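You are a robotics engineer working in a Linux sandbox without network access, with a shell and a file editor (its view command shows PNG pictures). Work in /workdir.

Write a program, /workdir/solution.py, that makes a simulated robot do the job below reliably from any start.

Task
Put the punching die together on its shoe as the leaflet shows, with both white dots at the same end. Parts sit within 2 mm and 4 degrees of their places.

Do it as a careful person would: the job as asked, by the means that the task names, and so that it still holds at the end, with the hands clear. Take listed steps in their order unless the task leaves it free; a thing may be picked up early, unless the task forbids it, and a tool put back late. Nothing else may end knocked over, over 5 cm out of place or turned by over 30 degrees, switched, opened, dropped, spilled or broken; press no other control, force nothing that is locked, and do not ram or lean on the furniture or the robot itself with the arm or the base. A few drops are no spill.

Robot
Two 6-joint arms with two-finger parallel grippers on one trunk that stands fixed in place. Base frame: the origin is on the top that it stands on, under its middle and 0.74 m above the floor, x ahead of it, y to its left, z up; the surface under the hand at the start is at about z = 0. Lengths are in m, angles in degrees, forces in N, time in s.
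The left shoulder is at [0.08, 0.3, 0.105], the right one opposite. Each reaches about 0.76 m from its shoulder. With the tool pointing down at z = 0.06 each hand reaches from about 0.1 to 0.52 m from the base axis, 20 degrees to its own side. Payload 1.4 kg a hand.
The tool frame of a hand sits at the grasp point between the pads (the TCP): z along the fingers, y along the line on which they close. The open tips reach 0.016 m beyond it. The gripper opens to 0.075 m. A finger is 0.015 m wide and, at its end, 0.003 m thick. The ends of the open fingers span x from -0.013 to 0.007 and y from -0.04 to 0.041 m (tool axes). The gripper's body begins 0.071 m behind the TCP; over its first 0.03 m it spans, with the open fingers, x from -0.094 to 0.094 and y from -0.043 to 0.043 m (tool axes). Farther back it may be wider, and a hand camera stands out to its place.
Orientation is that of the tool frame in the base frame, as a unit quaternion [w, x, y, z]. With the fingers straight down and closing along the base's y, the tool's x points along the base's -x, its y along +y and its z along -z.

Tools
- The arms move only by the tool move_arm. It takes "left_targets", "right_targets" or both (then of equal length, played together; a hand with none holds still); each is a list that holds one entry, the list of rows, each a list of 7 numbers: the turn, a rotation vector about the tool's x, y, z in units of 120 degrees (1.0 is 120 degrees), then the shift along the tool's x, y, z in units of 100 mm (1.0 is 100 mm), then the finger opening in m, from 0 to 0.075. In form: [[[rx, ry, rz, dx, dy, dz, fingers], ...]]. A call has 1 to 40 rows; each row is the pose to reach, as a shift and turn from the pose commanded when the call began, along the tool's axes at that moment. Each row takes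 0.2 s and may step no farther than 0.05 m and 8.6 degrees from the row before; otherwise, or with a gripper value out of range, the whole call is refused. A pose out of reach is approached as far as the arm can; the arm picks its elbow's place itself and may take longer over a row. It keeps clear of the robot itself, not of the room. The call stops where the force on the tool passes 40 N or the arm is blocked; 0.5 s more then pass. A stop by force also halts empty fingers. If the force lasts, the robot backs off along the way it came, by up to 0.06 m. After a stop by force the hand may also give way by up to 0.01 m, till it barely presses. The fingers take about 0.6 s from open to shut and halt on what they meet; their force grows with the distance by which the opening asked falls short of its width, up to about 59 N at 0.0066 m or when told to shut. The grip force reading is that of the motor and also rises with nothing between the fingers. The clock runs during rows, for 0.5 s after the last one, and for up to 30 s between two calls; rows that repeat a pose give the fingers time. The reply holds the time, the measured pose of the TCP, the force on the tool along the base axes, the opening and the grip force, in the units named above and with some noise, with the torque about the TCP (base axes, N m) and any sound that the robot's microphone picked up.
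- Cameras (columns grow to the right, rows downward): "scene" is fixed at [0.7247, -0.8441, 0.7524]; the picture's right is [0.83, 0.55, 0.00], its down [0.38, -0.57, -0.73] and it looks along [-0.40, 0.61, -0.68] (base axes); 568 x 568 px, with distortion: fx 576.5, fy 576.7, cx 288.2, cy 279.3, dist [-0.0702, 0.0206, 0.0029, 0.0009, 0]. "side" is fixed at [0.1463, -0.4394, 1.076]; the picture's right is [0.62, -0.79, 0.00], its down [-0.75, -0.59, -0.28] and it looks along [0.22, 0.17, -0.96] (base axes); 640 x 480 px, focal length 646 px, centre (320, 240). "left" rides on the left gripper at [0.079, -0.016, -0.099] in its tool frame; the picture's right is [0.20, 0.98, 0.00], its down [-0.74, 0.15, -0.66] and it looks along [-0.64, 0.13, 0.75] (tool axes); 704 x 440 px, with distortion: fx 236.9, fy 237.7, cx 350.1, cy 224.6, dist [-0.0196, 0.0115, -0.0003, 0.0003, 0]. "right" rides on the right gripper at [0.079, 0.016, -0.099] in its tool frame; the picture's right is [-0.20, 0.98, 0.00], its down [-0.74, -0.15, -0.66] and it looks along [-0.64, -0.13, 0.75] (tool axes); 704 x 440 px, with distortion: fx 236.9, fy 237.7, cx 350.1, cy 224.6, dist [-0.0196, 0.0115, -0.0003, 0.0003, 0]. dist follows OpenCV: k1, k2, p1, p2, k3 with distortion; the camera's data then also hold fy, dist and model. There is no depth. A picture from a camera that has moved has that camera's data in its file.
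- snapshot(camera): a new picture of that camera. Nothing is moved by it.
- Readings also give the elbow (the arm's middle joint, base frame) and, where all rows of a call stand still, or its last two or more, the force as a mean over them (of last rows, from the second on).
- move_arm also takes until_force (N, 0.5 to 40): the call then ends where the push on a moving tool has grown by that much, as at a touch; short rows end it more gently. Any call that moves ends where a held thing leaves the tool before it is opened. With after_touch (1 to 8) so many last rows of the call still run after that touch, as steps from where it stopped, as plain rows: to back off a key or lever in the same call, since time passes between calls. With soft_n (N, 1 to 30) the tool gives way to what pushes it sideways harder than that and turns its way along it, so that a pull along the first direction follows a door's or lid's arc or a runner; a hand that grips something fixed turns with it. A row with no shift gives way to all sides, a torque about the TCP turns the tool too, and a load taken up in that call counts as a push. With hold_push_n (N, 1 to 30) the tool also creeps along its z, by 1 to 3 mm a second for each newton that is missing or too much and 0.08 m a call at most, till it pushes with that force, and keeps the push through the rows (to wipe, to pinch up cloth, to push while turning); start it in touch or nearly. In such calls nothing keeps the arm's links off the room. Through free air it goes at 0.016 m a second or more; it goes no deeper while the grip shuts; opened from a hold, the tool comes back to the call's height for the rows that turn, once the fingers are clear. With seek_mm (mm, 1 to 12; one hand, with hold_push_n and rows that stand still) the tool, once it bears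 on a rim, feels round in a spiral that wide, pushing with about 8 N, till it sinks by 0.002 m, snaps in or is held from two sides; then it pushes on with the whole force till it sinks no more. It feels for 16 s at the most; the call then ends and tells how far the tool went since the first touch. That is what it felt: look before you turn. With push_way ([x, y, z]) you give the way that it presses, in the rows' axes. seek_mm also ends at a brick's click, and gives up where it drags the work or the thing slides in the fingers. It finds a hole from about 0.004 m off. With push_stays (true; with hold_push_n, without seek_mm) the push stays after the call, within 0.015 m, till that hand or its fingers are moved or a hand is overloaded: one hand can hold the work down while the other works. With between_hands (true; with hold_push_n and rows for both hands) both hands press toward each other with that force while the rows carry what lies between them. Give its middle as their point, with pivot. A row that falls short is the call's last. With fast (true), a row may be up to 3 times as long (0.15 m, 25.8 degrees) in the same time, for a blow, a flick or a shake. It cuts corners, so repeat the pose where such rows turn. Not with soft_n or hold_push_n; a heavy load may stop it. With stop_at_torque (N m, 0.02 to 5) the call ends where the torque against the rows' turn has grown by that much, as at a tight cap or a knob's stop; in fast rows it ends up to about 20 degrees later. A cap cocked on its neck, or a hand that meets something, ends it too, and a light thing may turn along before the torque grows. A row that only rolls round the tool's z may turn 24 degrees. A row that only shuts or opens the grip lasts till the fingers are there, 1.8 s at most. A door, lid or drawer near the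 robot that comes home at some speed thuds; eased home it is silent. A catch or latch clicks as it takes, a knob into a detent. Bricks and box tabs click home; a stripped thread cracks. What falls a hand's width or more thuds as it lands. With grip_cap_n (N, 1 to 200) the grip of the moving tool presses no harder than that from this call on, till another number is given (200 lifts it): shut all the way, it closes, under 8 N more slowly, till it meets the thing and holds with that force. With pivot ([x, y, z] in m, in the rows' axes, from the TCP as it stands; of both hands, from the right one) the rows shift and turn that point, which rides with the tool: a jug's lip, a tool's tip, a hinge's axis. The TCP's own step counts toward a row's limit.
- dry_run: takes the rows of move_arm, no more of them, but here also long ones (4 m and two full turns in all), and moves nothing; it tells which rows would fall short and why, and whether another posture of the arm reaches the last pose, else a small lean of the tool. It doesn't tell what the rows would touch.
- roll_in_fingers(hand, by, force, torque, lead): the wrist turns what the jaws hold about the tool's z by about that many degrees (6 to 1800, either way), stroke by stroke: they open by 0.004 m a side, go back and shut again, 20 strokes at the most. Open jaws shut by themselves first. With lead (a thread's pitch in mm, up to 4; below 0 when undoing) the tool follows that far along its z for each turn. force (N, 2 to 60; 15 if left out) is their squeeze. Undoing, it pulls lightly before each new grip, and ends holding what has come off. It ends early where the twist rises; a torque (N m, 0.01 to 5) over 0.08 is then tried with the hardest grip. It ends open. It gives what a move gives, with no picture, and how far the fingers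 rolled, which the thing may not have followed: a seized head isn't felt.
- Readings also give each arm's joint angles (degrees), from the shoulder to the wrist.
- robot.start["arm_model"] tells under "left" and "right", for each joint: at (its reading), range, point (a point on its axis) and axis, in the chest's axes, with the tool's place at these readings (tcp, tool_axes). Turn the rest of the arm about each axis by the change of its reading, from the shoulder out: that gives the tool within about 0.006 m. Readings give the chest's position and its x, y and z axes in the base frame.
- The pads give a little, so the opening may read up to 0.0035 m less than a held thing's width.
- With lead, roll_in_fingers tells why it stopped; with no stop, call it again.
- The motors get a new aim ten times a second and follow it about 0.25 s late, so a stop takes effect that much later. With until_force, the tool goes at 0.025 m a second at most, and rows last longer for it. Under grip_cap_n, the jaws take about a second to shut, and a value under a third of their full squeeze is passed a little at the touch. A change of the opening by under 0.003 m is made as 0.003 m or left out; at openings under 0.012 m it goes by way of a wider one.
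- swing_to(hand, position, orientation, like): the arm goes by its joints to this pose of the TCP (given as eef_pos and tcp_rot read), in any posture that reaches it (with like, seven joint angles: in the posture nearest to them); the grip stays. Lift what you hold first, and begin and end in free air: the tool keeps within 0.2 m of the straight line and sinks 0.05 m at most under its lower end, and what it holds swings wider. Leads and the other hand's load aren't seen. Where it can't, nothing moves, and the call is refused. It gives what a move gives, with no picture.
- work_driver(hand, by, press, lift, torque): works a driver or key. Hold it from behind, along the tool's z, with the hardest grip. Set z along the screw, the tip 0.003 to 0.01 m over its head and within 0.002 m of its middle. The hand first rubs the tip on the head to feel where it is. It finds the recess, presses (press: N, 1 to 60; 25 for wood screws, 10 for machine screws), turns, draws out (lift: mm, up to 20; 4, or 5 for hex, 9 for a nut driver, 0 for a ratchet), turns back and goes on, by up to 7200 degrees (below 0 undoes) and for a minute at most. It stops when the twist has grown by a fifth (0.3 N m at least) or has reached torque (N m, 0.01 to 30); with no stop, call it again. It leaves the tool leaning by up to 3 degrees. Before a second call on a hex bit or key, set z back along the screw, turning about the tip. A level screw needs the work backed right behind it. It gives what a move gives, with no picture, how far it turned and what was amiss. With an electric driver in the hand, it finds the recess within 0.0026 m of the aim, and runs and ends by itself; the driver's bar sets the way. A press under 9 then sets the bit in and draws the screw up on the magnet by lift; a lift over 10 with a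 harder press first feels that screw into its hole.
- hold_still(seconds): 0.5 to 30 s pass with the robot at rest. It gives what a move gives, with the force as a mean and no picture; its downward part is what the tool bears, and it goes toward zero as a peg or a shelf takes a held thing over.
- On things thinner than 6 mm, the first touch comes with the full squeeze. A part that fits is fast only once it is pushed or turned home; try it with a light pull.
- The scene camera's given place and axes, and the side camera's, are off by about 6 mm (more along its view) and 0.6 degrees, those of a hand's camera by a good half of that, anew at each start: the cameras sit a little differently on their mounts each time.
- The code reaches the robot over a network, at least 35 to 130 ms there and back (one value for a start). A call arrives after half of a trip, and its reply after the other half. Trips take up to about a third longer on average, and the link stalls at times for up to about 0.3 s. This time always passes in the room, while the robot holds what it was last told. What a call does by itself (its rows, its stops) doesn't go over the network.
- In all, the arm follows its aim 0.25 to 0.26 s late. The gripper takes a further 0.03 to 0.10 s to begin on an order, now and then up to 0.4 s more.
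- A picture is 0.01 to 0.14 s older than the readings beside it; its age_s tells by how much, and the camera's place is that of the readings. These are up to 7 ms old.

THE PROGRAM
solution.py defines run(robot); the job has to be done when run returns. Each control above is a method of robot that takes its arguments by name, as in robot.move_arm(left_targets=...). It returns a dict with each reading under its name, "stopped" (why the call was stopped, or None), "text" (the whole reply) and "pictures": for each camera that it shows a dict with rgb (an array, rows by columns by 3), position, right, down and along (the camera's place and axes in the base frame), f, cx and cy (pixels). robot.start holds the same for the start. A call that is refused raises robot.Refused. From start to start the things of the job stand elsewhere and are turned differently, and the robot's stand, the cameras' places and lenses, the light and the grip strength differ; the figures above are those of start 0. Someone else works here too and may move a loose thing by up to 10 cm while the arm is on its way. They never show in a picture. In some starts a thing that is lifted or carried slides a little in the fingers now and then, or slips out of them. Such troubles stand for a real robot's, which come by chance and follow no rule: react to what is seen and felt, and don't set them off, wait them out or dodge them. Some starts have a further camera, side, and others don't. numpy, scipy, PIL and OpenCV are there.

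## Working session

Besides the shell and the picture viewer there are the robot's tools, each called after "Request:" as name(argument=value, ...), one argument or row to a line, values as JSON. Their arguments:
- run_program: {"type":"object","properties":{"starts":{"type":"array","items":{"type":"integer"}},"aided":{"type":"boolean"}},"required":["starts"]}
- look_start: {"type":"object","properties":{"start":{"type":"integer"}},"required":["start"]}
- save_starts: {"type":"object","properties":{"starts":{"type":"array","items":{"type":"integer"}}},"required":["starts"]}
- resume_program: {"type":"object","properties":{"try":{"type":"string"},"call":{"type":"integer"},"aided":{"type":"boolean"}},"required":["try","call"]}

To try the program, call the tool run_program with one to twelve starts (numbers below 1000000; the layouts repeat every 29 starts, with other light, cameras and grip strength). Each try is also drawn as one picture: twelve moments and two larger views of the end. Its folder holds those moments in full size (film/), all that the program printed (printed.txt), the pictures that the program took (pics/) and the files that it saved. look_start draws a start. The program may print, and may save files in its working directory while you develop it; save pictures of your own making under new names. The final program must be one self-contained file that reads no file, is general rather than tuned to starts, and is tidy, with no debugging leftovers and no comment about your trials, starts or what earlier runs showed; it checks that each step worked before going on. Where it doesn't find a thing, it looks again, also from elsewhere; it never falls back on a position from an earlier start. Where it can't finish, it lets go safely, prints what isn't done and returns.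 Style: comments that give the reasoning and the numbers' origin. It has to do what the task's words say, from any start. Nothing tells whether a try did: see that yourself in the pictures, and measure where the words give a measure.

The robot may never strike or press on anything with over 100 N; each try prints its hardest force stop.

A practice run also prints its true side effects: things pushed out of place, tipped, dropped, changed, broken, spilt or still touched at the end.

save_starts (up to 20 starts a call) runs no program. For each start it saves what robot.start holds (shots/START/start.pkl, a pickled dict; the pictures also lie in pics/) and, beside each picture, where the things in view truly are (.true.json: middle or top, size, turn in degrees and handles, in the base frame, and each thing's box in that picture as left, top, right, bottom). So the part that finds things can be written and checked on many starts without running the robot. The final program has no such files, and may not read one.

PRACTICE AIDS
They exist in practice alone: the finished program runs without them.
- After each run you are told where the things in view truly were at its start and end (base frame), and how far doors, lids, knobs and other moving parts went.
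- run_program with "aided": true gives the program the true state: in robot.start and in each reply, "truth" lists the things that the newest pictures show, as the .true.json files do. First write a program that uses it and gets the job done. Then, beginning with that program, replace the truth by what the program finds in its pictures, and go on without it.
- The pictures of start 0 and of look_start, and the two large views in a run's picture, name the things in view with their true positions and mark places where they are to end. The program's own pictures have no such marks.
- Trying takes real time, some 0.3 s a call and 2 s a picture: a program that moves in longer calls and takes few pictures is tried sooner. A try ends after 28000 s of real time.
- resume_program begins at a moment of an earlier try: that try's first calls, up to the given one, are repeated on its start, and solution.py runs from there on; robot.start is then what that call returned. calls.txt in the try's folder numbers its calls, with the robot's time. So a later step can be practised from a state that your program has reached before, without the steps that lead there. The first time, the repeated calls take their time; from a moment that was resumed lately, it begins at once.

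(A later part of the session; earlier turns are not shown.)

```bash
cd /workdir && cat src/80_job.py | head -360
```

```text
# ---------------------------------------------------------------------------
# The job.
# ---------------------------------------------------------------------------

# Postures of the right arm from which its camera sees its half of the bench; the turned wrists are for the calibration.
SURVEY = np.array([(0, -20, 110, 80, 0, 0), (65, -15, 82, 81, 0, 0), (80, -19, 95, 83, -30, 75), (45, -19, 95, 83, -30, 75),
                   (5, -19, 95, 83, -30, 75), (10, -19, 95, 83, 30, -75), (50, -19, 95, 83, 30, -75),
                   (35, -15, 82, 81, 0, 0), (5, -15, 82, 81, 0, 0), (-25, -15, 82, 81, 0, 0)]) * DEG
PARTS = [step[0] for step in STEPS]
# The edge support of a thing that is where it is thought to be is mostly over CLEAR. Of nothing it is about 0.1,
# and of the same thing in another posture it can be anything in between.
THERE, CLEAR = 0.23, 0.42
SPARE_ROUNDS = 36  # carries and fresh tries beyond one for each part
PATIENCE = 3000  # seconds on the robot's clock; the job takes about 900
# The buttons are push fits. At these openings both fingertips stand on their tops.
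TAMPING = {SMALL_BUTTON: 11 * MM, LARGE_BUTTON: 17 * MM}


class Missing(Trouble):
    def __init__(self, thing):
        super().__init__(f"the {thing.kind.name} is not where it was")
        self.thing = thing


def level(pose, z):
    return standing(*pose[:2, 3], yaw_of(pose), z)


def holds(arm, kind):
    """The pads give, so a part reads up to 3.5 mm thinner than it is."""
    return -4.5 < arm.width / MM - GRIPS[kind][0] < 2


def confirm(thing, support):
    """A weak match will do only once the thing has been looked for from other sides and found there again."""
    if support < (THERE if thing.doubted else CLEAR):
        raise Missing(thing)


class Job:
    def __init__(self, robot):
        self.robot = robot
        self.arms = [Arm(robot, hand) for hand in SIDE]
        self.calibration = Calibration(self.arms)
        self.bench = Bench(self.arms)
        self.shoe, self.seats = None, []
        self.arm = self.arms[0]  # the one at work
        self.lost = []  # things that have to be looked for
        self.bumps = 0  # how often an arm was stopped on what should have been a free way
        self.carry = None  # the carry that may be taken up again with what is in the fingers
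        self.way_out = None  # while its fingers are among the parts, the pose to which it can go straight back

    def watch_the_clock(self):
        if max(arm.time for arm in self.arms) > PATIENCE:
            raise Hopeless("it has taken three times as long as it should")

    # Seeing

    def snapshot(self, arm):
        return Picture(arm, self.robot.snapshot(camera=arm.hand)["pictures"][arm.hand])

    def look(self):
        """A picture whose pose is tied to all earlier ones by the grain that they share."""
        picture = self.snapshot(self.arm)
        self.calibration.add(picture, 0.02, 5)
        self.calibration.solve((4, 1.5, 0.6, 0.6))
        if self.arm.held:
            self.arm.held.pose = picture.tool @ self.arm.in_hand
        trace("look", self, picture)
        return picture

    def survey(self):
        for arm in self.arms:
            arm.follow([SURVEY[0]])
        for arm in self.arms:
            s, pictures = SIDE[arm.hand], []
            for posture in SURVEY:
                arm.follow([posture * [s, 1, 1, 1, s, s]], rest=3)
                pictures.append(self.snapshot(arm))
                self.calibration.add(pictures[-1], 0.08)
            self.calibration.tips += [(pictures[0],) + tip for tip in fingertip_pixels(pictures)]
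        self.calibration.solve((20, 10, 5, 2, 1, 0.6, 0.6, 0.6))
        self.calibration.pin()
        sweep = Sweep(list(self.calibration.pictures), BENCH_LOW, BENCH_HIGH)
        for _ in range(2):  # a thing that another one half hides is made out once that other one is known
            self.bench.things += sweep.find(self.unseen(), self.bench.things)
        self.bench.map_clutter(sweep)
        trace("survey", self)

    def unseen(self):
        wanted = collections.Counter([LEAFLET, SHOE, RACK] + PARTS)
        return list((wanted - collections.Counter(thing.kind for thing in self.bench.things)).elements())

    def take_stock(self):
        """Whatever was hidden from the survey is looked for at once, or the arms might knock it over."""
        for kind in self.unseen():
            if kind not in (LEAFLET, RACK):
                tallest = max(self.bench.things, key=lambda thing: (thing.kind is PILLAR, thing.kind.height))
                self.search(kind, tallest.middle[:2], 0.13)
        self.shoe = next(thing for thing in self.bench.things if thing.kind is SHOE)
        self.seats = [Seat(self.shoe, *step) for step in STEPS]

    def views_of(self, spot, height):
        """Pictures of the bench round a spot from both sides, with hand and load kept over that height."""
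        arm = self.arm
        base = arm_base(arm.hand)[:2]
        heading, radius = np.arctan2(*(spot - base)[::-1]), np.clip(norm(spot - base) - 0.07, 0.2, 0.52)
        pictures = []
        for side in (-1, 1):
            turn = heading + side * 0.06 / radius
            place = base + radius * np.array([np.cos(turn), np.sin(turn)])
            tools = [tool_pose([*place, z], heading - side * 15 * DEG, pitch * DEG) for z in (0.12, 0.16, 0.2, 0.25) for pitch in (10, 25, 35)]
            postures = np.array([q for q in arm.joints_at(np.array(tools)) if within_range(q)] + [np.r_[turn, FOLDED[1:]]])
            centres, radii = robot_balls(arm, postures, OPEN, arm.held is not None)
            good = ((centres[..., 2] - radii).min(-1) > height) & (self.bench.room(arm, postures, OPEN, arm.held is not None) > 0.015)
            if good.any():
                self.travel(arm.pose_at(postures[good.argmax()]))
                if not arm.held and arm.opening < OPEN:
                    arm.set_opening(OPEN)
                pictures.append(self.look())
        return pictures

    def lodged_things(self, kind, pictures):
        """Things of that kind which the pictures may show on the way down to an empty seat, each with its score."""
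        for seat in self.seats:
            if seat.kind is kind and not seat.thing:
                thing = Thing(kind, seat.pose)
                views = clear_views(pictures, thing, self.bench.things, 3)
                for picture in views:
                    thing = Thing(kind, self.along_guide(seat, thing, picture)[1])
                    fit = Fit([thing], views, spread_of(0.7, 1, 0 if kind.round else 0.2, 1), self.bench.things, reaches=(2.5, 1.5))
                    thing.pose = fit.move @ thing.pose
                    if seat.has_entered(thing):
                        yield score_of(fit, 0.6 if fit.support > CLEAR else 0.25), thing

    def search(self, kind, spot, height, ruled_out=()):
        """Looks for a thing round the likeliest spot, and then all over the bench."""
        spots = np.array(list(itertools.product((0.22, 0.45), np.linspace(-0.55, 0.55, 6))))
        spots = [spot] + sorted(spots, key=lambda other: norm(other - spot))
        others = self.bench.things + [thing for thing in self.bench.fixed if thing.kind is not WALL]
        pictures, best, visited = [], (0, None), []
        while spots and best[0] < 1.5 * SURE:
            self.watch_the_clock()
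            spot = spots.pop(0)
            visited.append(spot)
            if not self.arm.held:
                self.arm = min(self.arms, key=lambda arm: norm(spot - arm_base(arm.hand)[:2]) - 0.1 * (arm is self.arm))
            pictures = pictures[-4:] + self.views_of(spot, height)
            reach = 0.2 + kind.radius
            found = [*Sweep(pictures, spot - reach, spot + reach).anyhow(kind, others), *self.lodged_things(kind, pictures)]
            trace("search", kind, spot, found)
            for score, thing in found:
                within_reach = min(norm(thing.middle - arm_base(arm.hand)) for arm in self.arms) < 0.8
                if score > best[0] and within_reach and all(norm(thing.middle - place) > 0.01 for place in ruled_out):
                    best = score, thing
            # A doubtful find is looked at from close by before the search goes on.
            if best[0] > 0.75 * SURE and norm(np.array(visited) - best[1].middle[:2]).min() > 0.04:
                spots.insert(0, best[1].middle[:2])
        if best[0] < SURE:
            raise Hopeless(f"the {kind.name} cannot be found")
        self.bench.things.append(best[1])
        return best[1]

    def find_again(self, thing):
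        """Finds a thing that has been moved or has fallen. What has been fitted to the shoe moves with it."""
        group = self.assembly if thing is self.shoe else [thing]
        self.bench.things = [other for other in self.bench.things if other not in group]
        height = max(part.kind.height + part.pose[2, 3] for part in group) if thing is self.shoe else thing.kind.height
        found = self.search(thing.kind, thing.middle[:2], height + 0.03, [thing.middle] * (thing.doubted > 2))
        thing.doubted = thing.doubted + 1 if norm(found.middle - thing.middle) < 0.01 else 0
        move = found.pose @ inverse(thing.pose)
        self.bench.things[-1:] = group
        for part in group:
            part.pose = move @ part.pose

    @property
    def assembly(self):
        return [self.shoe] + [seat.thing for seat in self.seats if seat.thing]

    def loose(self, kind):
        return [thing for thing in self.bench.things if thing.kind is kind and thing not in self.assembly]

    @staticmethod
    def correct(picture, error):
        arm = picture.arm
        picture.pose, arm.local = error @ picture.pose, error @ arm.local
        if arm.held:
            arm.held.pose = error @ arm.held.pose

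    def measure_loose(self, thing, picture, gripped=False):
        """What seems to lift a thing is the camera's error, which is larger in a view too flat to show the grain."""
        height, yaw = 0.7 if picture.own.any() else 3, 3 * thing.directed
        if gripped:
            thing.pose = shift(-apply(inverse(picture.tool), thing.middle)[1] * picture.tool[:3, 1] * [1, 1, 0]) @ thing.pose
        fit = Fit([thing], [picture], spread_of(4, height, yaw), self.bench.things, thing.ground, search=14)
        if gripped:  # the jaws have centred it and hardly moved it otherwise, unless the picture clearly says so
            near = Fit([thing], [picture], spread_of(1, height, yaw), self.bench.things, thing.ground)
            fit = fit if fit.evidence > near.evidence + 8 else near
        trace("fit", "loose", thing, fit)
        confirm(thing, fit.support)
        error = shift(-fit.x[5] * UP)
        thing.pose = error @ fit.move @ thing.pose
        self.correct(picture, error)

    def measure_assembly(self, picture, search=0):
        """The shoe lies flat on the bench, so what seems to lift or tilt it is the camera's error as well."""
        things = self.assembly
        fit = Fit(things, [picture], spread_of(3 if search else 1, 0.5, 1, 0.12), self.bench.things, search=search)
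        trace("fit", "assembly", self.shoe, fit)
        if fit.support < THERE:
            raise Missing(self.shoe)
        shoe = level(fit.move @ self.shoe.pose, 0)
        self.correct(picture, shoe @ inverse(fit.move @ self.shoe.pose))
        move = shoe @ inverse(self.shoe.pose)
        for thing in things:
            thing.pose = move @ thing.pose

    def measure_held(self, picture, before_push=None):
        """The pads fix a part across the jaws; it can only slide and swing between them.

        A push may swing it a little, which is followed from the picture before that push. Otherwise
        it is looked for afresh. Steel mirrors what is round it, so some of its edges are faint and a wrong
        pose may fit a few points better: the less likely a move, the more points it has to win by.
        """
        arm, thing, tool = picture.arm, picture.arm.held, picture.tool
        others = [other for other in self.bench.things if other is not thing]
        anchor = standing(*apply(tool, PAD)[:2], np.arctan2(-tool[0, 1], tool[1, 1]), apply(tool, PAD)[2])
        if before_push and thing.kind.round:
            spread = [0, 2 * DEG, 0, 0.1 * MM, 0, 0.1 * MM]
            fit = Fit([thing], [picture], spread, others, anchor, reaches=(2, 1.5), earlier=before_push)
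            trace("fit", "swung", thing, fit)
            if fit.support > 0.55:  # it is 0.6 and more where the edges could be followed
                thing.pose = fit.move @ thing.pose
                arm.in_hand = inverse(tool) @ thing.pose
                return
        sight = unit((apply(inverse(anchor), apply(thing.pose, thing.kind.height * UP))
                     - apply(inverse(anchor), picture.eye)) * [1, 0, 1])
        slides = (np.arange(-10, 11, 2.5)[:, None, None] * sight
                  + np.arange(-10, 10.1, 0.5)[:, None] * np.cross(sight, [0, 1, 0])).reshape(-1, 3) * MM
        slides, swings = shift(slides[norm(slides) < 10 * MM]), spin(1, np.arange(-14, 14.1, 0.5) * DEG)
        drops = shift(np.outer(np.arange(-over_fingertips(thing.kind), 10 * MM, 0.4 * MM), UP))
        yaw, tried = 0 if thing.kind.round else 0.7 * DEG, []
        # The margin, the moves, and what they leave open: swing (degrees), forward and up (mm).
        for margin, moves, (swing, forward, up) in (
                (0, np.eye(4)[None], (0.3, 0.4, 0.5)), (12 if before_push else 4, drops, (0.3, 0.7, 2)),
                (12, slides, (0.5, 2, 2)), (10 if before_push else 14, swings, (1, 0.5, 0.5)),
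                (22, slides[:, None] @ swings[::2], (0.5, 2, 2))):
            pose = best_move(thing, (anchor @ moves @ inverse(anchor)).reshape(-1, 4, 4), picture, others)
            spread = [0.3 * DEG, swing * DEG, yaw, forward * MM, 0.2 * MM, up * MM]
            fit = Fit([Thing(thing.kind, pose)], [picture], spread, others, anchor, reaches=(2.5, 1.5))
            tried.append((fit.evidence - margin, fit.move @ pose, fit))
        best = max(tried, key=lambda one: one[0])
        trace("inhand", thing, anchor, tried, best)
        thing.pose, arm.in_hand = best[1], inverse(tool) @ best[1]

    def guide_of(self, seat, kind):
        """The seat of the fitted part that has this entrance, if that part has any play on the shoe."""
        return next((other for other in self.seats if other.kind is kind and kind is not PILLAR and other.thing), None)

    def measure_all(self, seat, guide, search=0, pushed=False):
        earlier, picture = self.calibration.pictures[-1], self.look()
        self.measure_held(picture, earlier if pushed else None)
        self.measure_assembly(picture, search)
        owner = self.guide_of(seat, guide)
        if owner:
            fit = Fit([owner.thing], [picture], spread_of(0.4, 0.1, 0 if guide.round else 0.2), self.bench.things, reaches=(2.5, 1.5))
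            trace("fit", "guide", owner.thing, fit)
            if guide.round and fit.support < THERE and fit.count > 30:
                raise Missing(owner.thing)
            owner.thing.pose = fit.move @ owner.thing.pose

    def in_line(self, seat, guide, height):
        """The part's pose with its foot at that height, in line with the part that guides it."""
        owner = self.guide_of(seat, guide)
        pose = shift((height - seat.floor) * UP) @ seat.pose
        return level(owner.thing.pose @ inverse(owner.pose) @ pose if owner else pose, height)

    def along_guide(self, seat, thing, picture):
        """The edge support and the pose of the best fit between the seat and its entrance."""
        spread = spread_of(0.6 if thing.kind in PUNCHES else 0.3, 3, 0 if thing.kind.round else 0.2, 0.5)
        poses = [self.in_line(seat, seat.guide, z) for z in np.arange(seat.floor, seat.entry + 4 * MM, 4 * MM)]
        best = best_fit(thing, poses[:1], picture, spread, self.bench.things)
        if best[0] > 1.4 * CLEAR:
            return best
        best = best_fit(thing, poses, picture, spread, self.bench.things)
        if thing.kind.squat and seat.guide is not PILLAR:  # it may lean on the entrance's rim
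            on_rim = [self.in_line(seat, seat.guide, seat.entry - 1.5 * MM)]
            leaning = best_fit(thing, on_rim, picture, spread_of(1, 1.5, 0, 5), self.bench.things, reaches=(6, 4, 2.5, 1.5))
            if leaning[0] > best[0] + 0.12:
                return leaning
        return best

    def measure_seated(self, seat, thing):
        """Finds the part at its seat or over it. Springs and punches stand loose, so they are checked on as well."""
        picture = self.look()
        self.measure_assembly(picture)
        support, pose = self.along_guide(seat, thing, picture)
        trace("note", "proud", round((pose[2, 3] - seat.floor) / MM, 1), "lean", round(lean_of(pose) / DEG, 1), "support", round(support, 2))
        entered = seat.has_entered(Thing(thing.kind, pose))
        if entered and support > THERE:
            thing.pose = pose
        for other in self.assembly:
            if other.kind.round and other.pose[2, 3] > 30 * MM and not other.doubted and thing.kind is not TOP_PLATE:
                fit = Fit([other], [picture], spread_of(0.7, 0.5, 0, 1), self.bench.things, reaches=(2.5, 1.5))
                trace("fit", "earlier", other, fit)
                if fit.count > 30 and fit.support < THERE:
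                    self.lost.append(other)
        confirm(thing, support * entered)

    # Moving

    def move(self, arm, goal):
        # A bias is mostly under 0.6 degrees. A much larger one was learnt in a touch, and would spoil a long way.
        if abs(arm.bias).max() > 1.5 * DEG:
            arm.aim_afresh()
        way = self.bench.way_to(arm, goal)
        try:
            arm.follow(way, rest=4)
        except Trouble as error:
            if "left the tool" not in str(error):
                self.bumps += 1
                if self.bumps > 3:
                    raise Hopeless(f"the arms keep meeting something that they cannot see ({error})") from error
            raise
        trace("travel", arm, goal)

    def park(self, arm):
        if abs(arm.q - arm.parked).max() > 4 * DEG:
            self.move(arm, arm.parked)

    def travel(self, tool):
        for other in self.arms:
            if other is not self.arm:
                self.park(other)
        self.move(self.arm, self.arm.reach(tool))

    def back_out(self, step=0.008):
        if self.way_out is not None:
            self.arm.glide(self.way_out, step, partly=True)
            self.way_out = None

    def hover_over(self, thing, carry, opening):
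        self.arm = carry.arm
        self.arm.opening = opening
        self.travel(hovering(thing.pose @ carry.taken, thing.kind))
        self.measure_loose(thing, self.look())
        self.way_out = hovering(thing.pose @ carry.taken, thing.kind)

    def reach_for(self, thing, grasp):
        """From the way out, brings the open fingers down round a thing."""
        arm, tool = self.arm, thing.pose @ grasp
        away = (self.way_out - tool)[:3, 3]
        arm.come_down(shift(0.7 * away) @ tool, 0.3 * away[2])
        arm.glide(shift(unit(away) * 5 * MM) @ tool, 0.008)
        arm.glide(tool, 0.003, free=False)

    def close_on(self, thing, grasp):
        self.reach_for(thing, grasp)
        self.arm.set_opening(0)
        trace("note", f"width {self.arm.width / MM:.1f} of {GRIPS[thing.kind][0]:.1f}")
```

```bash
cd /workdir && cat src/80_job.py | tail -n +361
```

```text
        if not holds(self.arm, thing.kind):
            raise Missing(thing)

    def take(self, thing, carry):
        arm, kind = carry.arm, thing.kind
        self.hover_over(thing, carry, GRIPS[kind][0] * MM + TAKE_ROOM)
        thing.missed.append(carry.index[:2])
        self.close_on(thing, carry.taken)
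        thing.missed.clear()
        picture = self.look()
        thing.doubted = 1  # the fingers have felt it, so a weak match will do
        self.measure_loose(thing, picture, gripped=True)
        if kind is PILLAR:
            self.way_out = shift(OUT_OF_RACK * UP) @ thing.pose @ carry.taken
        thing.pose, thing.doubted = thing.pose @ carry.taken @ inverse(carry.left), 0
        arm.held, arm.in_hand, self.carry = thing, inverse(picture.tool) @ thing.pose, carry
        trace("held", arm, carry)
        self.back_out(0.006)

    def drag(self, thing, drag):
        arm, planned = drag.arm, thing.pose
        self.hover_over(thing, drag, drag.opening)
        self.reach_for(thing, drag.taken)
        if thing.kind.round:
            # A stretched arm places its fingers poorly, and a hard pinch beside the middle would shoot the part away.
            thing.doubted = max(thing.doubted, 1)
            self.measure_loose(thing, self.look())
            arm.glide(thing.pose @ drag.taken, 0.002, free=False)
            arm.set_opening(0, squeeze=15)
        else:
            # Leaning fingers would climb a plate's edge, so they are kept down on the bench.
            arm.glide(shift(-3 * MM * UP) @ thing.pose @ drag.taken, 0.002, free=False)
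            arm.press(PAD, 6)
            arm.set_opening(0)
        trace("note", f"width {arm.width / MM:.1f} of {GRIPS[thing.kind][0]:.1f}")
        trace("look", self, self.snapshot(arm))
        self.lost.append(thing)  # it may turn in so loose a grasp
        if arm.width > 4 * MM:  # the thinnest thing, a punch's shank, reads 6 to 8 mm
            tools = drag.moves @ planned @ drag.taken
            arm.follow(arm.reach(tools), 0.01, free=False)
            thing.pose, self.way_out = drag.moves[-1] @ planned, hovering(tools[-1], thing.kind)
        arm.set_opening(drag.opening)
        self.back_out()

    def let_go(self):
        arm, kind = self.arm, self.arm.held.kind
        arm.held = self.carry = None
        arm.set_opening(GRIPS[kind][0] * MM + RELEASE_ROOM)
        self.back_out()

    def lower(self, pose, step):
        """Lowers the held thing toward a pose; gives how far the readings stay over it."""
        self.arm.glide(pose @ inverse(self.arm.in_hand), step, free=False)
        return self.arm.held.pose[2, 3] - pose[2, 3]

    def set_down(self, spot):
        arm, thing = self.arm, self.arm.held
        hover = hovering(spot @ inverse(arm.in_hand), thing.kind)
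        self.travel(hover)
        self.measure_held(self.look())
        self.way_out = hover
        arm.come_down(shift(5 * MM * UP) @ spot @ inverse(arm.in_hand))
        self.lower(shift(-2 * MM * UP) @ spot, 1.5 * MM)
        arm.relax()
        thing.pose = level(thing.pose, 0)
        self.let_go()

    def push_in(self, pose, depth):
        """Lowers the held part from over an entrance; gives the offset at which it met it, and how deep it got.

        A blocked wrist gives way sideways, which would swing a slender part between the pads. So that goes by
        short steps, and no farther once it is off its way by more than the 2 mm of a free move.
        """
        thing, misses = self.arm.held, []
        for z in np.linspace(1.5 * MM, depth, 5 if thing.kind.slender else 2):
            self.lower(shift(-z * UP) @ pose, 0.7 * MM)
            misses.append((thing.pose - pose)[:3, 3] + z * UP)
            if thing.kind.slender and norm(misses[-1]) > 2.6 * MM and z - misses[-1][2] < 3.3 * MM:
                break
        trace("note", "aside", round(norm((misses[-1] - misses[0])[:2]) / MM, 1))
        return misses[0][:2], z - misses[-1][2]

    def find_way_in(self, seat, entry, guide):
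        """Tries the held part at an entrance; gives whether it went in.

        The wrist is too soft to slide a part that bears on a rim, so each try begins over it. A blocked
        try rules out the offsets within the chamfer's width of it, and the likeliest one left is next.
        """
        arm, thing, first_hold = self.arm, self.arm.held, self.arm.in_hand
        narrow = guide is not seat.guide  # a punch's hole in the stripper plate, which one try in three finds
        chamfer = (0.65 if narrow else 1) * MM
        offsets = np.moveaxis(np.indices((55, 55)) - 27, 0, -1) * 0.15 * chamfer
        # Pictures tell only half as much along the line of sight as across it.
        sight = unit((arm.pose[:3, :3] @ (PAD - arm.mount[:3, 3]))[:2])
        unlikely = (norm(offsets) / (0.5 * MM)) ** 2 - 0.75 * (offsets @ sight / (0.5 * MM)) ** 2
        belief = np.exp(-unlikely / 2) + 0.05 * np.exp(-unlikely / 12)
        for attempt in range(18 if narrow else 12):
            offset = offsets.reshape(-1, 2)[cv2.GaussianBlur(belief, (0, 0), 5).argmax()]
            arm.come_down(shift(*offset) @ self.in_line(seat, guide, entry + 5 * MM) @ inverse(arm.in_hand))
            self.measure_all(seat, guide, pushed=attempt > 0)
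            if lean_of(inverse(first_hold) @ arm.in_hand) > 10 * DEG:  # the plan has no room for the hand to make up for that
                return False
            self.way_out = self.in_line(seat, seat.guide, seat.hover) @ inverse(arm.in_hand)
            target = shift(*offset) @ self.in_line(seat, guide, entry)
            for _ in range(3):
                arm.come_down(shift(3.5 * MM * UP) @ target @ inverse(arm.in_hand))
                if norm((thing.pose - target)[:2, 3]) < 1.4 * MM:
                    break
            miss, depth = self.push_in(target, min(7 * MM, entry - seat.floor + 1.5 * MM))
            trace("note", "try", attempt, "offset", offset / MM, "tried", (offset + miss) / MM, "deep", round(depth / MM, 1))
            # Against a rim the readings still sink by 2 mm as the links bend; in doubt, a picture tells.
            if depth > 5 * MM and thing.kind.round:
                return True
            if thing.kind not in PUNCHES:
                self.measure_all(seat, guide, pushed=True)
                trace("note", "depth", (entry - apply(thing.pose, seat.feet)[:, 2]) / MM, "off", (apply(thing.pose, seat.feet) - apply(self.in_line(seat, guide, entry), seat.feet))[:, :2].ravel() / MM)
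                if self.is_through(seat, entry):
                    return True
            belief *= 1 - 0.9 * np.exp(-(norm(offsets - offset - miss) / chamfer) ** 4)
        return False

    def is_through(self, seat, entry):
        """Whether the held part's foot is past an entrance's chamfer, or nearly half way down a shallow recess."""
        return apply(self.arm.held.pose, seat.feet)[:, 2].max() < entry - min(1.8 * MM, 0.4 * (entry - seat.floor))

    def slide(self, seat, guide, height):
        """Lowers the held part along its guides; gives whether it got to that height without binding."""
        start = self.arm.held.pose[2, 3]
        heights = np.linspace(start, min(height, start), 2 + int(max(start - height, 0) / 0.015))[1:]
        return all(self.lower(self.in_line(seat, guide, z), 3 * MM) < 5 * MM for z in heights)

    def insert(self, seat, drop):
        """Brings the held part through the entrances that are still ahead of it and down to its seat, and lets go.

        A part that will not go in is taken out again: let go on a rim, it might topple.
        """
        arm, thing = self.arm, self.arm.held
        for entry, guide in seat.entrances:
            first = guide is seat.guide
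            if not first and thing.pose[2, 3] > entry + 12 * MM and not self.slide(seat, seat.guide, entry + 11 * MM):
                raise Trouble(f"the {thing.kind.name} binds")
            if not (first and self.is_through(seat, entry - MM)) and not self.find_way_in(seat, entry, guide):
                raise Trouble(f"the {thing.kind.name} does not go in")
        if thing.kind in TAMPING:
            arm.press_home(arm.in_hand[:3, 3], seat.floor)
        elif thing.kind is PILLAR:
            self.slide(seat, guide, seat.floor - 1.5 * MM)
            arm.relax()
            # Only in its hole can it have gone all the way down; if it has stopped short, a picture has to tell.
            all_the_way = thing.pose[2, 3] < seat.floor + 3 * MM
            self.measure_all(seat, guide, pushed=True)
            trace("note", "pillar", all_the_way, (thing.pose - seat.pose)[:3, 3] / MM, round(lean_of(thing.pose) / DEG, 1))
            entered = all_the_way or seat.has_entered(thing) and self.is_through(seat, entry - 4 * MM)
            if not entered or lean_of(thing.pose) > 6 * DEG:
                raise Trouble("the pillar is not in its hole")
            if not all_the_way:
                arm.press_home(arm.in_hand[:3, 3], seat.floor)
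        else:
            # A part that binds is drawn back a little and looked at. One that has cocked rights itself best when let go.
            hold = arm.in_hand
            for _ in range(3):
                if lean_of(inverse(hold) @ arm.in_hand) > 4 * DEG or self.slide(seat, guide, seat.floor + drop - 1.5 * MM):
                    break
                self.lower(self.in_line(seat, guide, thing.pose[2, 3] + 5 * MM), 2 * MM)
                self.measure_all(seat, guide, pushed=True)
            arm.relax()
        self.let_go()

    def tamp(self, seat, thing, carry):
        """Presses on a part that stands proud with the fingertips' lower corners."""
        arm = self.arm
        tool = level(thing.pose, 0) @ carry.left
        corner = max(FINGER[[0, 2]] * [1, 0, 1], key=lambda point: -apply(tool, point)[2])
        tool = shift(apply(thing.pose, thing.kind.height * UP) - apply(tool, corner)) @ tool
        arm.set_opening(TAMPING[thing.kind])
        arm.come_down(shift(4 * MM * UP) @ tool)
        arm.glide(shift(-3 * MM * UP) @ tool, 0.002, free=False)
        arm.press_home(corner, seat.floor + thing.kind.height)
        arm.glide(shift(15 * MM * UP) @ tool, 0.006)
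        arm.set_opening(GRIPS[thing.kind][0] * MM + TAKE_ROOM)

    def fit(self, seat, carry):
        arm, thing = self.arm, self.arm.held
        self.travel(level(seat.pose, seat.hover) @ inverse(arm.in_hand))
        self.measure_all(seat, seat.guide, 12)
        self.way_out = self.in_line(seat, seat.guide, seat.hover) @ inverse(arm.in_hand)
        self.insert(seat, carry.drop)
        self.is_home(seat, thing)

    def is_home(self, seat, thing):
        self.measure_seated(seat, thing)
        # The fingertips may have met the shoe before a button was home, so at the least sign of that it is tamped.
        doubtful = thing.kind in TAMPING and not seat.helped and thing.pose[2, 3] > seat.floor + 0.6 * MM
        if seat.is_filled_by(thing) and not doubtful:
            seat.thing, thing.doubted = thing, 0
            if seat.floor < 30 * MM:  # the shoe itself locates it, better than a picture does
                thing.pose = seat.pose
        return seat.thing is thing

    def help_down(self, seat, thing):
        """A part that has stopped short of its seat is pressed down, or taken and fitted again."""
        carry = self.bench.fitting(thing, seat)[0]
        if not np.isfinite(carry.cost):  # later parts are in the way, so the pictures of the search have to do
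            if not seat.is_filled_by(thing):
                raise Hopeless(f"the {thing.kind.name} is not home and cannot be reached")
            seat.thing = thing
            return
        arm = self.arm = carry.arm
        arm.opening = GRIPS[thing.kind][0] * MM + RELEASE_ROOM
        over = self.in_line(seat, seat.guide, max(seat.hover, thing.pose[2, 3] + over_fingertips(thing.kind) + 10 * MM)) @ carry.left
        self.travel(over)
        if self.is_home(seat, thing):
            return
        seat.helped += 1
        if seat.helped > 6:
            raise Hopeless(f"the {thing.kind.name} stays {(thing.pose[2, 3] - seat.floor) / MM:.0f} mm over its seat")
        self.way_out = over
        if thing.kind in TAMPING and thing.pose[2, 3] < seat.entry - 2.5 * MM:
            self.tamp(seat, thing, carry)
            self.back_out()
        else:
            self.close_on(thing, carry.left)
            arm.held, arm.in_hand, self.carry = thing, inverse(arm.pose) @ thing.pose, carry
            self.measure_all(seat, seat.guide)
            self.insert(seat, carry.drop)
        self.is_home(seat, thing)

    def fill(self, seat):
        """One carry toward filling the seat, or another one for the same kind of part."""
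        if self.arm.held:
            # After a mishap a part is put down and taken afresh, unless it was the shoe that had been moved.
            carry, self.carry = self.carry, None
            if carry and carry.spot is None and self.arm.held.kind is seat.kind and self.bench.still_fits(carry, seat):
                return self.fit(seat, carry)
            return self.set_down(self.bench.spot_for(self.arm))
        things = self.loose(seat.kind)
        for thing, other in itertools.product(things, self.seats):
            if other.kind is thing.kind and not other.thing and other.has_entered(thing):
                return self.help_down(other, thing)
        carry, thing = self.bench.choose(things, seat)
        trace("plan", seat, thing, carry)
        if not np.isfinite(carry.cost):
            raise Hopeless(f"there is no way to bring the {thing.kind.name} to its place")
        if isinstance(carry, Drag):
            return self.drag(thing, carry)
        self.take(thing, carry)
        return self.fit(seat, carry) if carry.spot is None else self.set_down(carry.spot)

    def recover(self, trouble):
        """Gets the hand clear, and notes what has to be looked for."""
        arm = self.arm
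        if not isinstance(trouble, Missing):
            self.carry = None
        elif trouble.thing not in self.lost:
            self.lost.append(trouble.thing)
        if arm.held:
            arm.set_opening(0)
            if not holds(arm, arm.held.kind):
                self.lost.append(arm.held)
                arm.held = None
        if not arm.held and arm.opening == 0:
            arm.set_opening(arm.width + TAKE_ROOM)
        self.back_out()

    def work(self):
        trouble = None
        for _ in range(len(STEPS) + SPARE_ROUNDS):
            try:
                if trouble:
                    self.recover(trouble)
                    trouble = None
                if not self.bench.things:
                    self.survey()
                if not self.seats:
                    self.take_stock()
                for seat in self.seats:
                    # A punch falls with its spring.
                    fallen = seat.kind in PUNCHES and not self.guide_of(seat, seat.guide)
                    if fallen and seat.thing and seat.thing not in self.lost:
                        self.lost.insert(0, seat.thing)
                    if seat.thing in self.lost:
                        seat.thing = None
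                while self.lost:
                    self.find_again(self.lost[-1])
                    self.lost.pop()
                seat = next((seat for seat in self.seats if not seat.thing), None)
                if seat is None:
                    return
                self.watch_the_clock()
                trace("checkpoint", self)
                self.fill(seat)
            except Trouble as error:
                trace("trouble", self, error)
                trouble = error
        raise Hopeless(f"too much went wrong; last of all, {trouble}")

    def leave(self):
        """Puts down what is still held and takes both hands away."""
        for _ in range(4):
            try:
                self.recover(None)
                if self.arm.held:
                    self.set_down(self.bench.spot_for(self.arm))
                for arm in self.arms:
                    self.park(arm)
                return
            except (Trouble, Hopeless) as error:
                print("While leaving:", error)


def run(robot):
    job = Job(robot)
    try:
        job.work()
    except Hopeless as reason:
        print(f"Not done: {reason}.")
        print("Still to be fitted:", ", ".join(seat.kind.name for seat in job.seats if not seat.thing) or "all parts")
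    finally:
        job.leave()
```

```bash
cd /workdir && sed -n 1,200p src/70_plan.py
```

```text
# ---------------------------------------------------------------------------
# Planning: which hand takes a part, from where, and by which way.
# ---------------------------------------------------------------------------

# The steep pitches serve to stand up a part that has fallen over.
PITCHES, HEADINGS = np.arange(-60, 66, 5) * DEG, np.arange(0, 360, 10) * DEG
HANDY = (PITCHES > -42 * DEG) & (PITCHES < 52 * DEG)  # at these a part can be set down without the gripper meeting the bench

# The width that is gripped, and the fingertips' height over the part's foot (mm): low on flat parts,
# and on the others high enough to stay over whatever the part goes into.
GRIPS = {SMALL_BUTTON: (21.8, 20.5), LARGE_BUTTON: (27.6, 20.5), PILLAR: (15.9, 72), COLLAR: (28, 3), STRIPPER: (36, 2),
         RED_SPRING: (20, 12), YELLOW_SPRING: (26, 12), SMALL_PUNCH: (18, 37.5), LARGE_PUNCH: (24, 37.5), TOP_PLATE: (20, 23)}
TAKE_ROOM, RELEASE_ROOM = 14 * MM, 8 * MM  # how much wider than the part the fingers open
OUT_OF_RACK = 45 * MM
PUNCHES = (SMALL_PUNCH, LARGE_PUNCH)

# Balls (x, y, z, radius in mm) that fill a finger, y counted outward from its pad, and the rest of the gripper.
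FINGER_BALLS = np.array([(x, r, z, r) for z, r, xs in ((14.5, 1.5, (5.5, 2, -2)), (9, 2.2, (5, 0, -6)), (2, 3, (4, -4, -12)),
                                                       (-8, 4, (3, -5, -13, -21)), (-19, 6, (1, -10, -20, -30)),
                                                       (-33, 9, (-2, -20, -38)), (-53, 13, (-6, -28, -50)),
                                                       (-55, 5, (-68, -78, -89))) for x in xs]) * MM
BODY_BALLS = np.array([(x, y, z, 12) for x in (-12, -35, -58, -81) for y in (-33, -11, 11, 33) for z in (-77, -103)]
                      + [(-44, 0, -130, 34), (-44, 0, -166, 36), (25, 0, -120, 14), (55, 0, -118, 16)]) * MM
CAMERA_BALL = np.array([86, 17, -107, 15]) * MM
# The wrist's motors and the forearm: link, place on it and radius.
LINK_BALLS = [(3, (0.04, 0, 0.074), 0.04), (3, (0.07, 0, 0.074), 0.04), (3, (0, 0, 0), 0.05)] + [
    (2, (-0.06, 0, z), 0.04) for z in (0.06, 0.12, 0.18)]

TRUNK = Kind("trunk", [rod(130, 0, 75), rod(70, 75, 900)])
ARM_FOOT = Kind("arm's foot", [Box(0.08, 0.21, 0, 0.022), rod(80, 0, 75), rod(110, 75, 150)])
WALL = Kind("wall", [Solid(list(itertools.product((-1.2, 1.2), (0, 0.2), (0, 1.0))))])
BENCH_LOW, BENCH_HIGH = (-0.1, -0.75), (0.9, 0.75)
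CLUTTER_HEIGHT = 0.08  # of what else stands on the bench: tins and cartons


def over_fingertips(kind):
    """The height of a held part's top over the fingertips, which is also how far it can slide down and stay held."""
    return kind.height - GRIPS[kind][1] * MM


def pinch(spot, tips, heading, pitch):
    """The tool with its pads over a spot and the fingertips' lower corner at that height."""
    under_pad = 4 * MM * np.cos(pitch) + 5 * MM * abs(np.sin(pitch))
    return tool_pose(spot * [1, 1, 0] + (tips + under_pad)[..., None] * UP, heading, pitch) @ shift(-PAD)


def grasps(kind):
    """Tool poses in the part's frame, by pitch and heading."""
    pitch, heading = np.meshgrid(PITCHES, HEADINGS, indexing="ij")
    return pinch(np.zeros(3), GRIPS[kind][1] * MM, heading, pitch)


def loose_grasps(thing, askew):
    """Grasps that reach farther than the proper ones and hold well enough for dragging.

    Gives tool poses, their costs, the turn that the shutting jaws give the thing, and the opening.
    Grasps askew leave more choice of the hand's heading, but take wider jaws.
    """
    kind = thing.kind
    if thing.directed:
        # Anywhere along a plate or a fallen part.
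        opening = GRIPS[kind][0] * MM + RELEASE_ROOM + 14 * MM * askew if kind.round else OPEN
        axis = 2 * kind.round
        low, high = kind.points[:, axis].min(), kind.points[:, axis].max()
        along = [0] if kind.squat else np.linspace(-1, 1, 5 if kind.round else 11)
        skews = range(-40, 41, 10) if askew or not kind.round else [0]
        along, skew, end, pitch = np.array(list(itertools.product(along, skews, (0, 180), range(-30, 56, 5)))).T
        spots = apply(thing.pose, np.outer((low + high) / 2 + 0.38 * along * (high - low), np.eye(3)[axis]))
        heading = np.arctan2(*thing.pose[1::-1, axis]) + (end + skew) * DEG
        tools = pinch(spots, apply(thing.pose, kind.points)[:, 2].min() + 2 * MM, heading, pitch * DEG)
        return tools, (skew / 20) ** 2 + along ** 2 + (pitch / 35) ** 2 + 10 * (pitch < -10), skew * DEG, opening
    # Rolled jaws lift the camera off the bench, but the upper one has to stay under the part's top.
    # Should they slip, they had better push the part back than away.
    rolls, beyond = (range(-40, 41, 5), (0, 3)) if kind.squat else ([0], [0])
    heading, pitch, roll, beyond, under = np.array(list(itertools.product(
        range(0, 360, 5), range(36, 69, 2), rolls, beyond, (1.5, 3.5, 6) if kind.squat else (1.5,)))).T
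    rise = kind.radius * np.tan(np.arcsin(abs(np.sin(roll * DEG)) * np.sin(pitch * DEG)))
    pads = thing.pose[:3, 3] + spin(2, heading * DEG)[:, :3, 0] * beyond[:, None] * MM + np.outer(kind.height - rise - under * MM, UP)
    tools = tool_pose(pads, heading * DEG, pitch * DEG) @ spin(2, roll * DEG) @ shift(-PAD)
    return tools, (roll / 20) ** 2 + (3 - beyond) / 2 + (6 - under) / 3, np.zeros(len(tools)), (GRIPS[kind][0] + 2) * MM + TAKE_ROOM


def hovering(tool, kind):
    """The pose from which a part is looked at and approached: fingertips 25 mm over it, and drawn back as they lean."""
    rise = 25 * MM + over_fingertips(kind)
    back = -tool[..., :3, 2] * [1, 1, 0]
    return shift(rise * (UP + 0.7 * back)) @ tool


def same_when_turned(kind, costs):
    """Each heading's cost if the part may be turned in the ways that leave it as it was."""
    if kind.round:
        return np.broadcast_to(costs.min(-1, keepdims=True), costs.shape)
    return np.minimum(costs, np.roll(costs, len(HEADINGS) // 2, -1)) if kind is TOP_PLATE else costs


def across(only):
    """The headings that will do: all, or only the two at which the jaws close across a part's x."""
    return np.arange(len(HEADINGS)) % (len(HEADINGS) // 2 if only else 1) == 0


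def posture_cost(q):
    """Low for a bent elbow and a wrist near its middle. With the elbow at 34 degrees, 8 mm of reach are left."""
    cost = sum((np.maximum(least * DEG - q[..., 2], 0) / (scale * DEG)) ** 2 for least, scale in ((50, 25), (34, 5)))
    cost = cost + (q[..., 4] / (45 * DEG)) ** 2 + (q[..., 5] / (120 * DEG)) ** 2
    return np.where(within_range(q), cost, np.inf)


def pitch_cost():
    """At 10 degrees the fingertips stand right under the wrist, and the camera still looks well down."""
    return ((PITCHES[:, None] - 8 * DEG) / (25 * DEG)) ** 2


def crowding(gap):
    """The fingers need 25 mm round a part, and 50 mm leave the choice of a grasp free."""
    return np.where(gap > 0.025, np.maximum(0.05 - gap, 0) / 0.02, np.inf)


@functools.lru_cache(maxsize=None)
def surface_points(kind):
    """Points about a centimetre apart on a part's outside."""
    points = []
    for solid in kind.solids:
        low, high = solid.points.min(0), solid.points.max(0)
        levels = np.linspace(low[2], high[2], 2 + int((high[2] - low[2]) / 0.015))
        if isinstance(solid, Cylinder):
            points += [circle(solid.r, z, count=8) for z in levels]
        else:
            points.append(list(itertools.product(np.linspace(low[0], high[0], 17), (low[1], 0, high[1]), levels)))
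    return np.vstack(points)


def robot_balls(arm, q, opening, loaded=False):
    """Centres (for each posture) and radii of balls that fill the gripper, the forearm and what it carries."""
    camera = CAMERA_BALL * [1, SIDE[arm.hand], 1, 1]
    fingers = [np.c_[centres, FINGER_BALLS[:, 3]] for centres in on_both_fingers(FINGER_BALLS[:, :3], opening)]
    balls = np.vstack(fingers + [BODY_BALLS, camera])
    if loaded:
        load = surface_points(arm.held.kind)
        slid = load[load[:, 2] < MM] - (Seat.hover_for(arm.held.kind) - 15 * MM) * UP
        load = apply(arm.in_hand, np.vstack([load, slid]))
        balls = np.vstack([balls, np.c_[load, np.zeros(len(load))]])
    links = link_poses(arm.hand, q)
    centres = [apply(links[link], point)[..., None, :] for link, point, _ in LINK_BALLS]
    return (np.concatenate([apply(arm.pose_at(q), balls[:, :3])] + centres, -2),
            np.r_[balls[:, 3], [radius for _, _, radius in LINK_BALLS]])


class Bench:
    """What is known to stand on the bench, and how much room that leaves."""

    def __init__(self, arms):
        self.arms, self.things = arms, []
        self.fixed = [Thing(TRUNK, np.eye(4))] + [Thing(ARM_FOOT, standing(*arm_base(arm.hand)[:2])) for arm in arms]
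        self.to_clutter = None  # for each cell of the bench, the distance to the nearest unknown thing

    def map_clutter(self, sweep):
        """Whatever is neither bare wood nor a known thing is kept clear of as well."""
        for leaflet in (thing for thing in self.things if thing.kind is LEAFLET):
            # The easel has its back to a wall, and the rack is screwed down in line with that wall.
            yaw = yaw_of(leaflet.pose)
            yaw += sum(wrap(2 * (yaw_of(thing.pose) - yaw)) / 2 for thing in self.things if thing.kind is RACK)
            behind = spin(2, yaw)[:3, 1]
            # The survey has shown that the arms have 0.3 m of room round their bases.
            wall = max(*apply(leaflet.pose, EASEL.points) @ behind, *(arm_base(arm.hand) @ behind + 0.3 for arm in self.arms))
            self.fixed += [Thing(EASEL, leaflet.pose), Thing(WALL, spin(2, yaw) @ shift(0, wall))]
        bare, *above = sweep.seen_against_wood((0.0, 0.025, 0.05))
        cells = np.dstack([sweep.spot(np.moveaxis(np.indices(sweep.shape), 0, -1)), np.full(sweep.shape, 5 * MM)])
        known = np.any([thing.distance(cells) < 0.025 for thing in self.things + self.fixed if thing.kind is not WALL], 0)
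        # Slivers under 3 cm are what parts hide from the cameras, not things.
        clutter = cv2.morphologyEx((~(bare | np.any(above, 0) | known)).astype(np.uint8), cv2.MORPH_OPEN, np.ones((15, 15)))
        self.to_clutter = cv2.distanceTransform(1 - clutter, cv2.DIST_L2, 3) * sweep.CELL

    def beside_clutter(self, points):
        cells = np.clip(((points[..., :2] - BENCH_LOW) / Sweep.CELL).astype(int), 0, np.array(self.to_clutter.shape) - 1)
        return self.to_clutter[cells[..., 0], cells[..., 1]]

    def room(self, arm, q, opening, loaded=False, ignore=(), also=()):
        """For each posture, the narrowest gap between the arm and anything else, up to 2 cm."""
        if q.size > 6 * 400:
            return in_batches(lambda some: self.room(arm, some, opening, loaded, ignore, also), q, 1, 400)
        centres, radii = robot_balls(arm, q, opening, loaded)
        gaps = np.minimum(centres[..., 2] - radii, 0.02)
        if self.to_clutter is not None:
            gaps = np.minimum(gaps, np.maximum(self.beside_clutter(centres), centres[..., 2] - CLUTTER_HEIGHT) - radii)
        radii = np.broadcast_to(radii, gaps.shape)
        for thing in [thing for thing in self.things if thing not in ignore and thing is not arm.held] + self.fixed + list(also):
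            low, high = (pick(apply(thing.pose, thing.kind.points), 0) for pick in (np.min, np.max))
            near = np.maximum(low - centres, centres - high).max(-1) < radii + 0.02
            if near.any():
                gaps[near] = np.minimum(gaps[near], thing.distance(centres[near]) - radii[near])
        gap = gaps.min(-1)
        # The arms' own links, as thick lines: those of the other arm, which is parked, and this one's upper arm.
        for other in self.arms:
            links = link_poses(other.hand, q if other is arm else other.parked)
            chain = [links[1][..., :3, 3], links[2][..., :3, 3]]
            if other is not arm:
                chain += [links[3][:3, 3], apply(links[3], (0.07, 0, 0.074)), apply(links[5], (0, 0, 0.08)), apply(links[5], WRIST_TO_TCP)]
            for start, end in zip(chain, chain[1:]):
                start, span = start[..., None, :], (end - start)[..., None, :]
```

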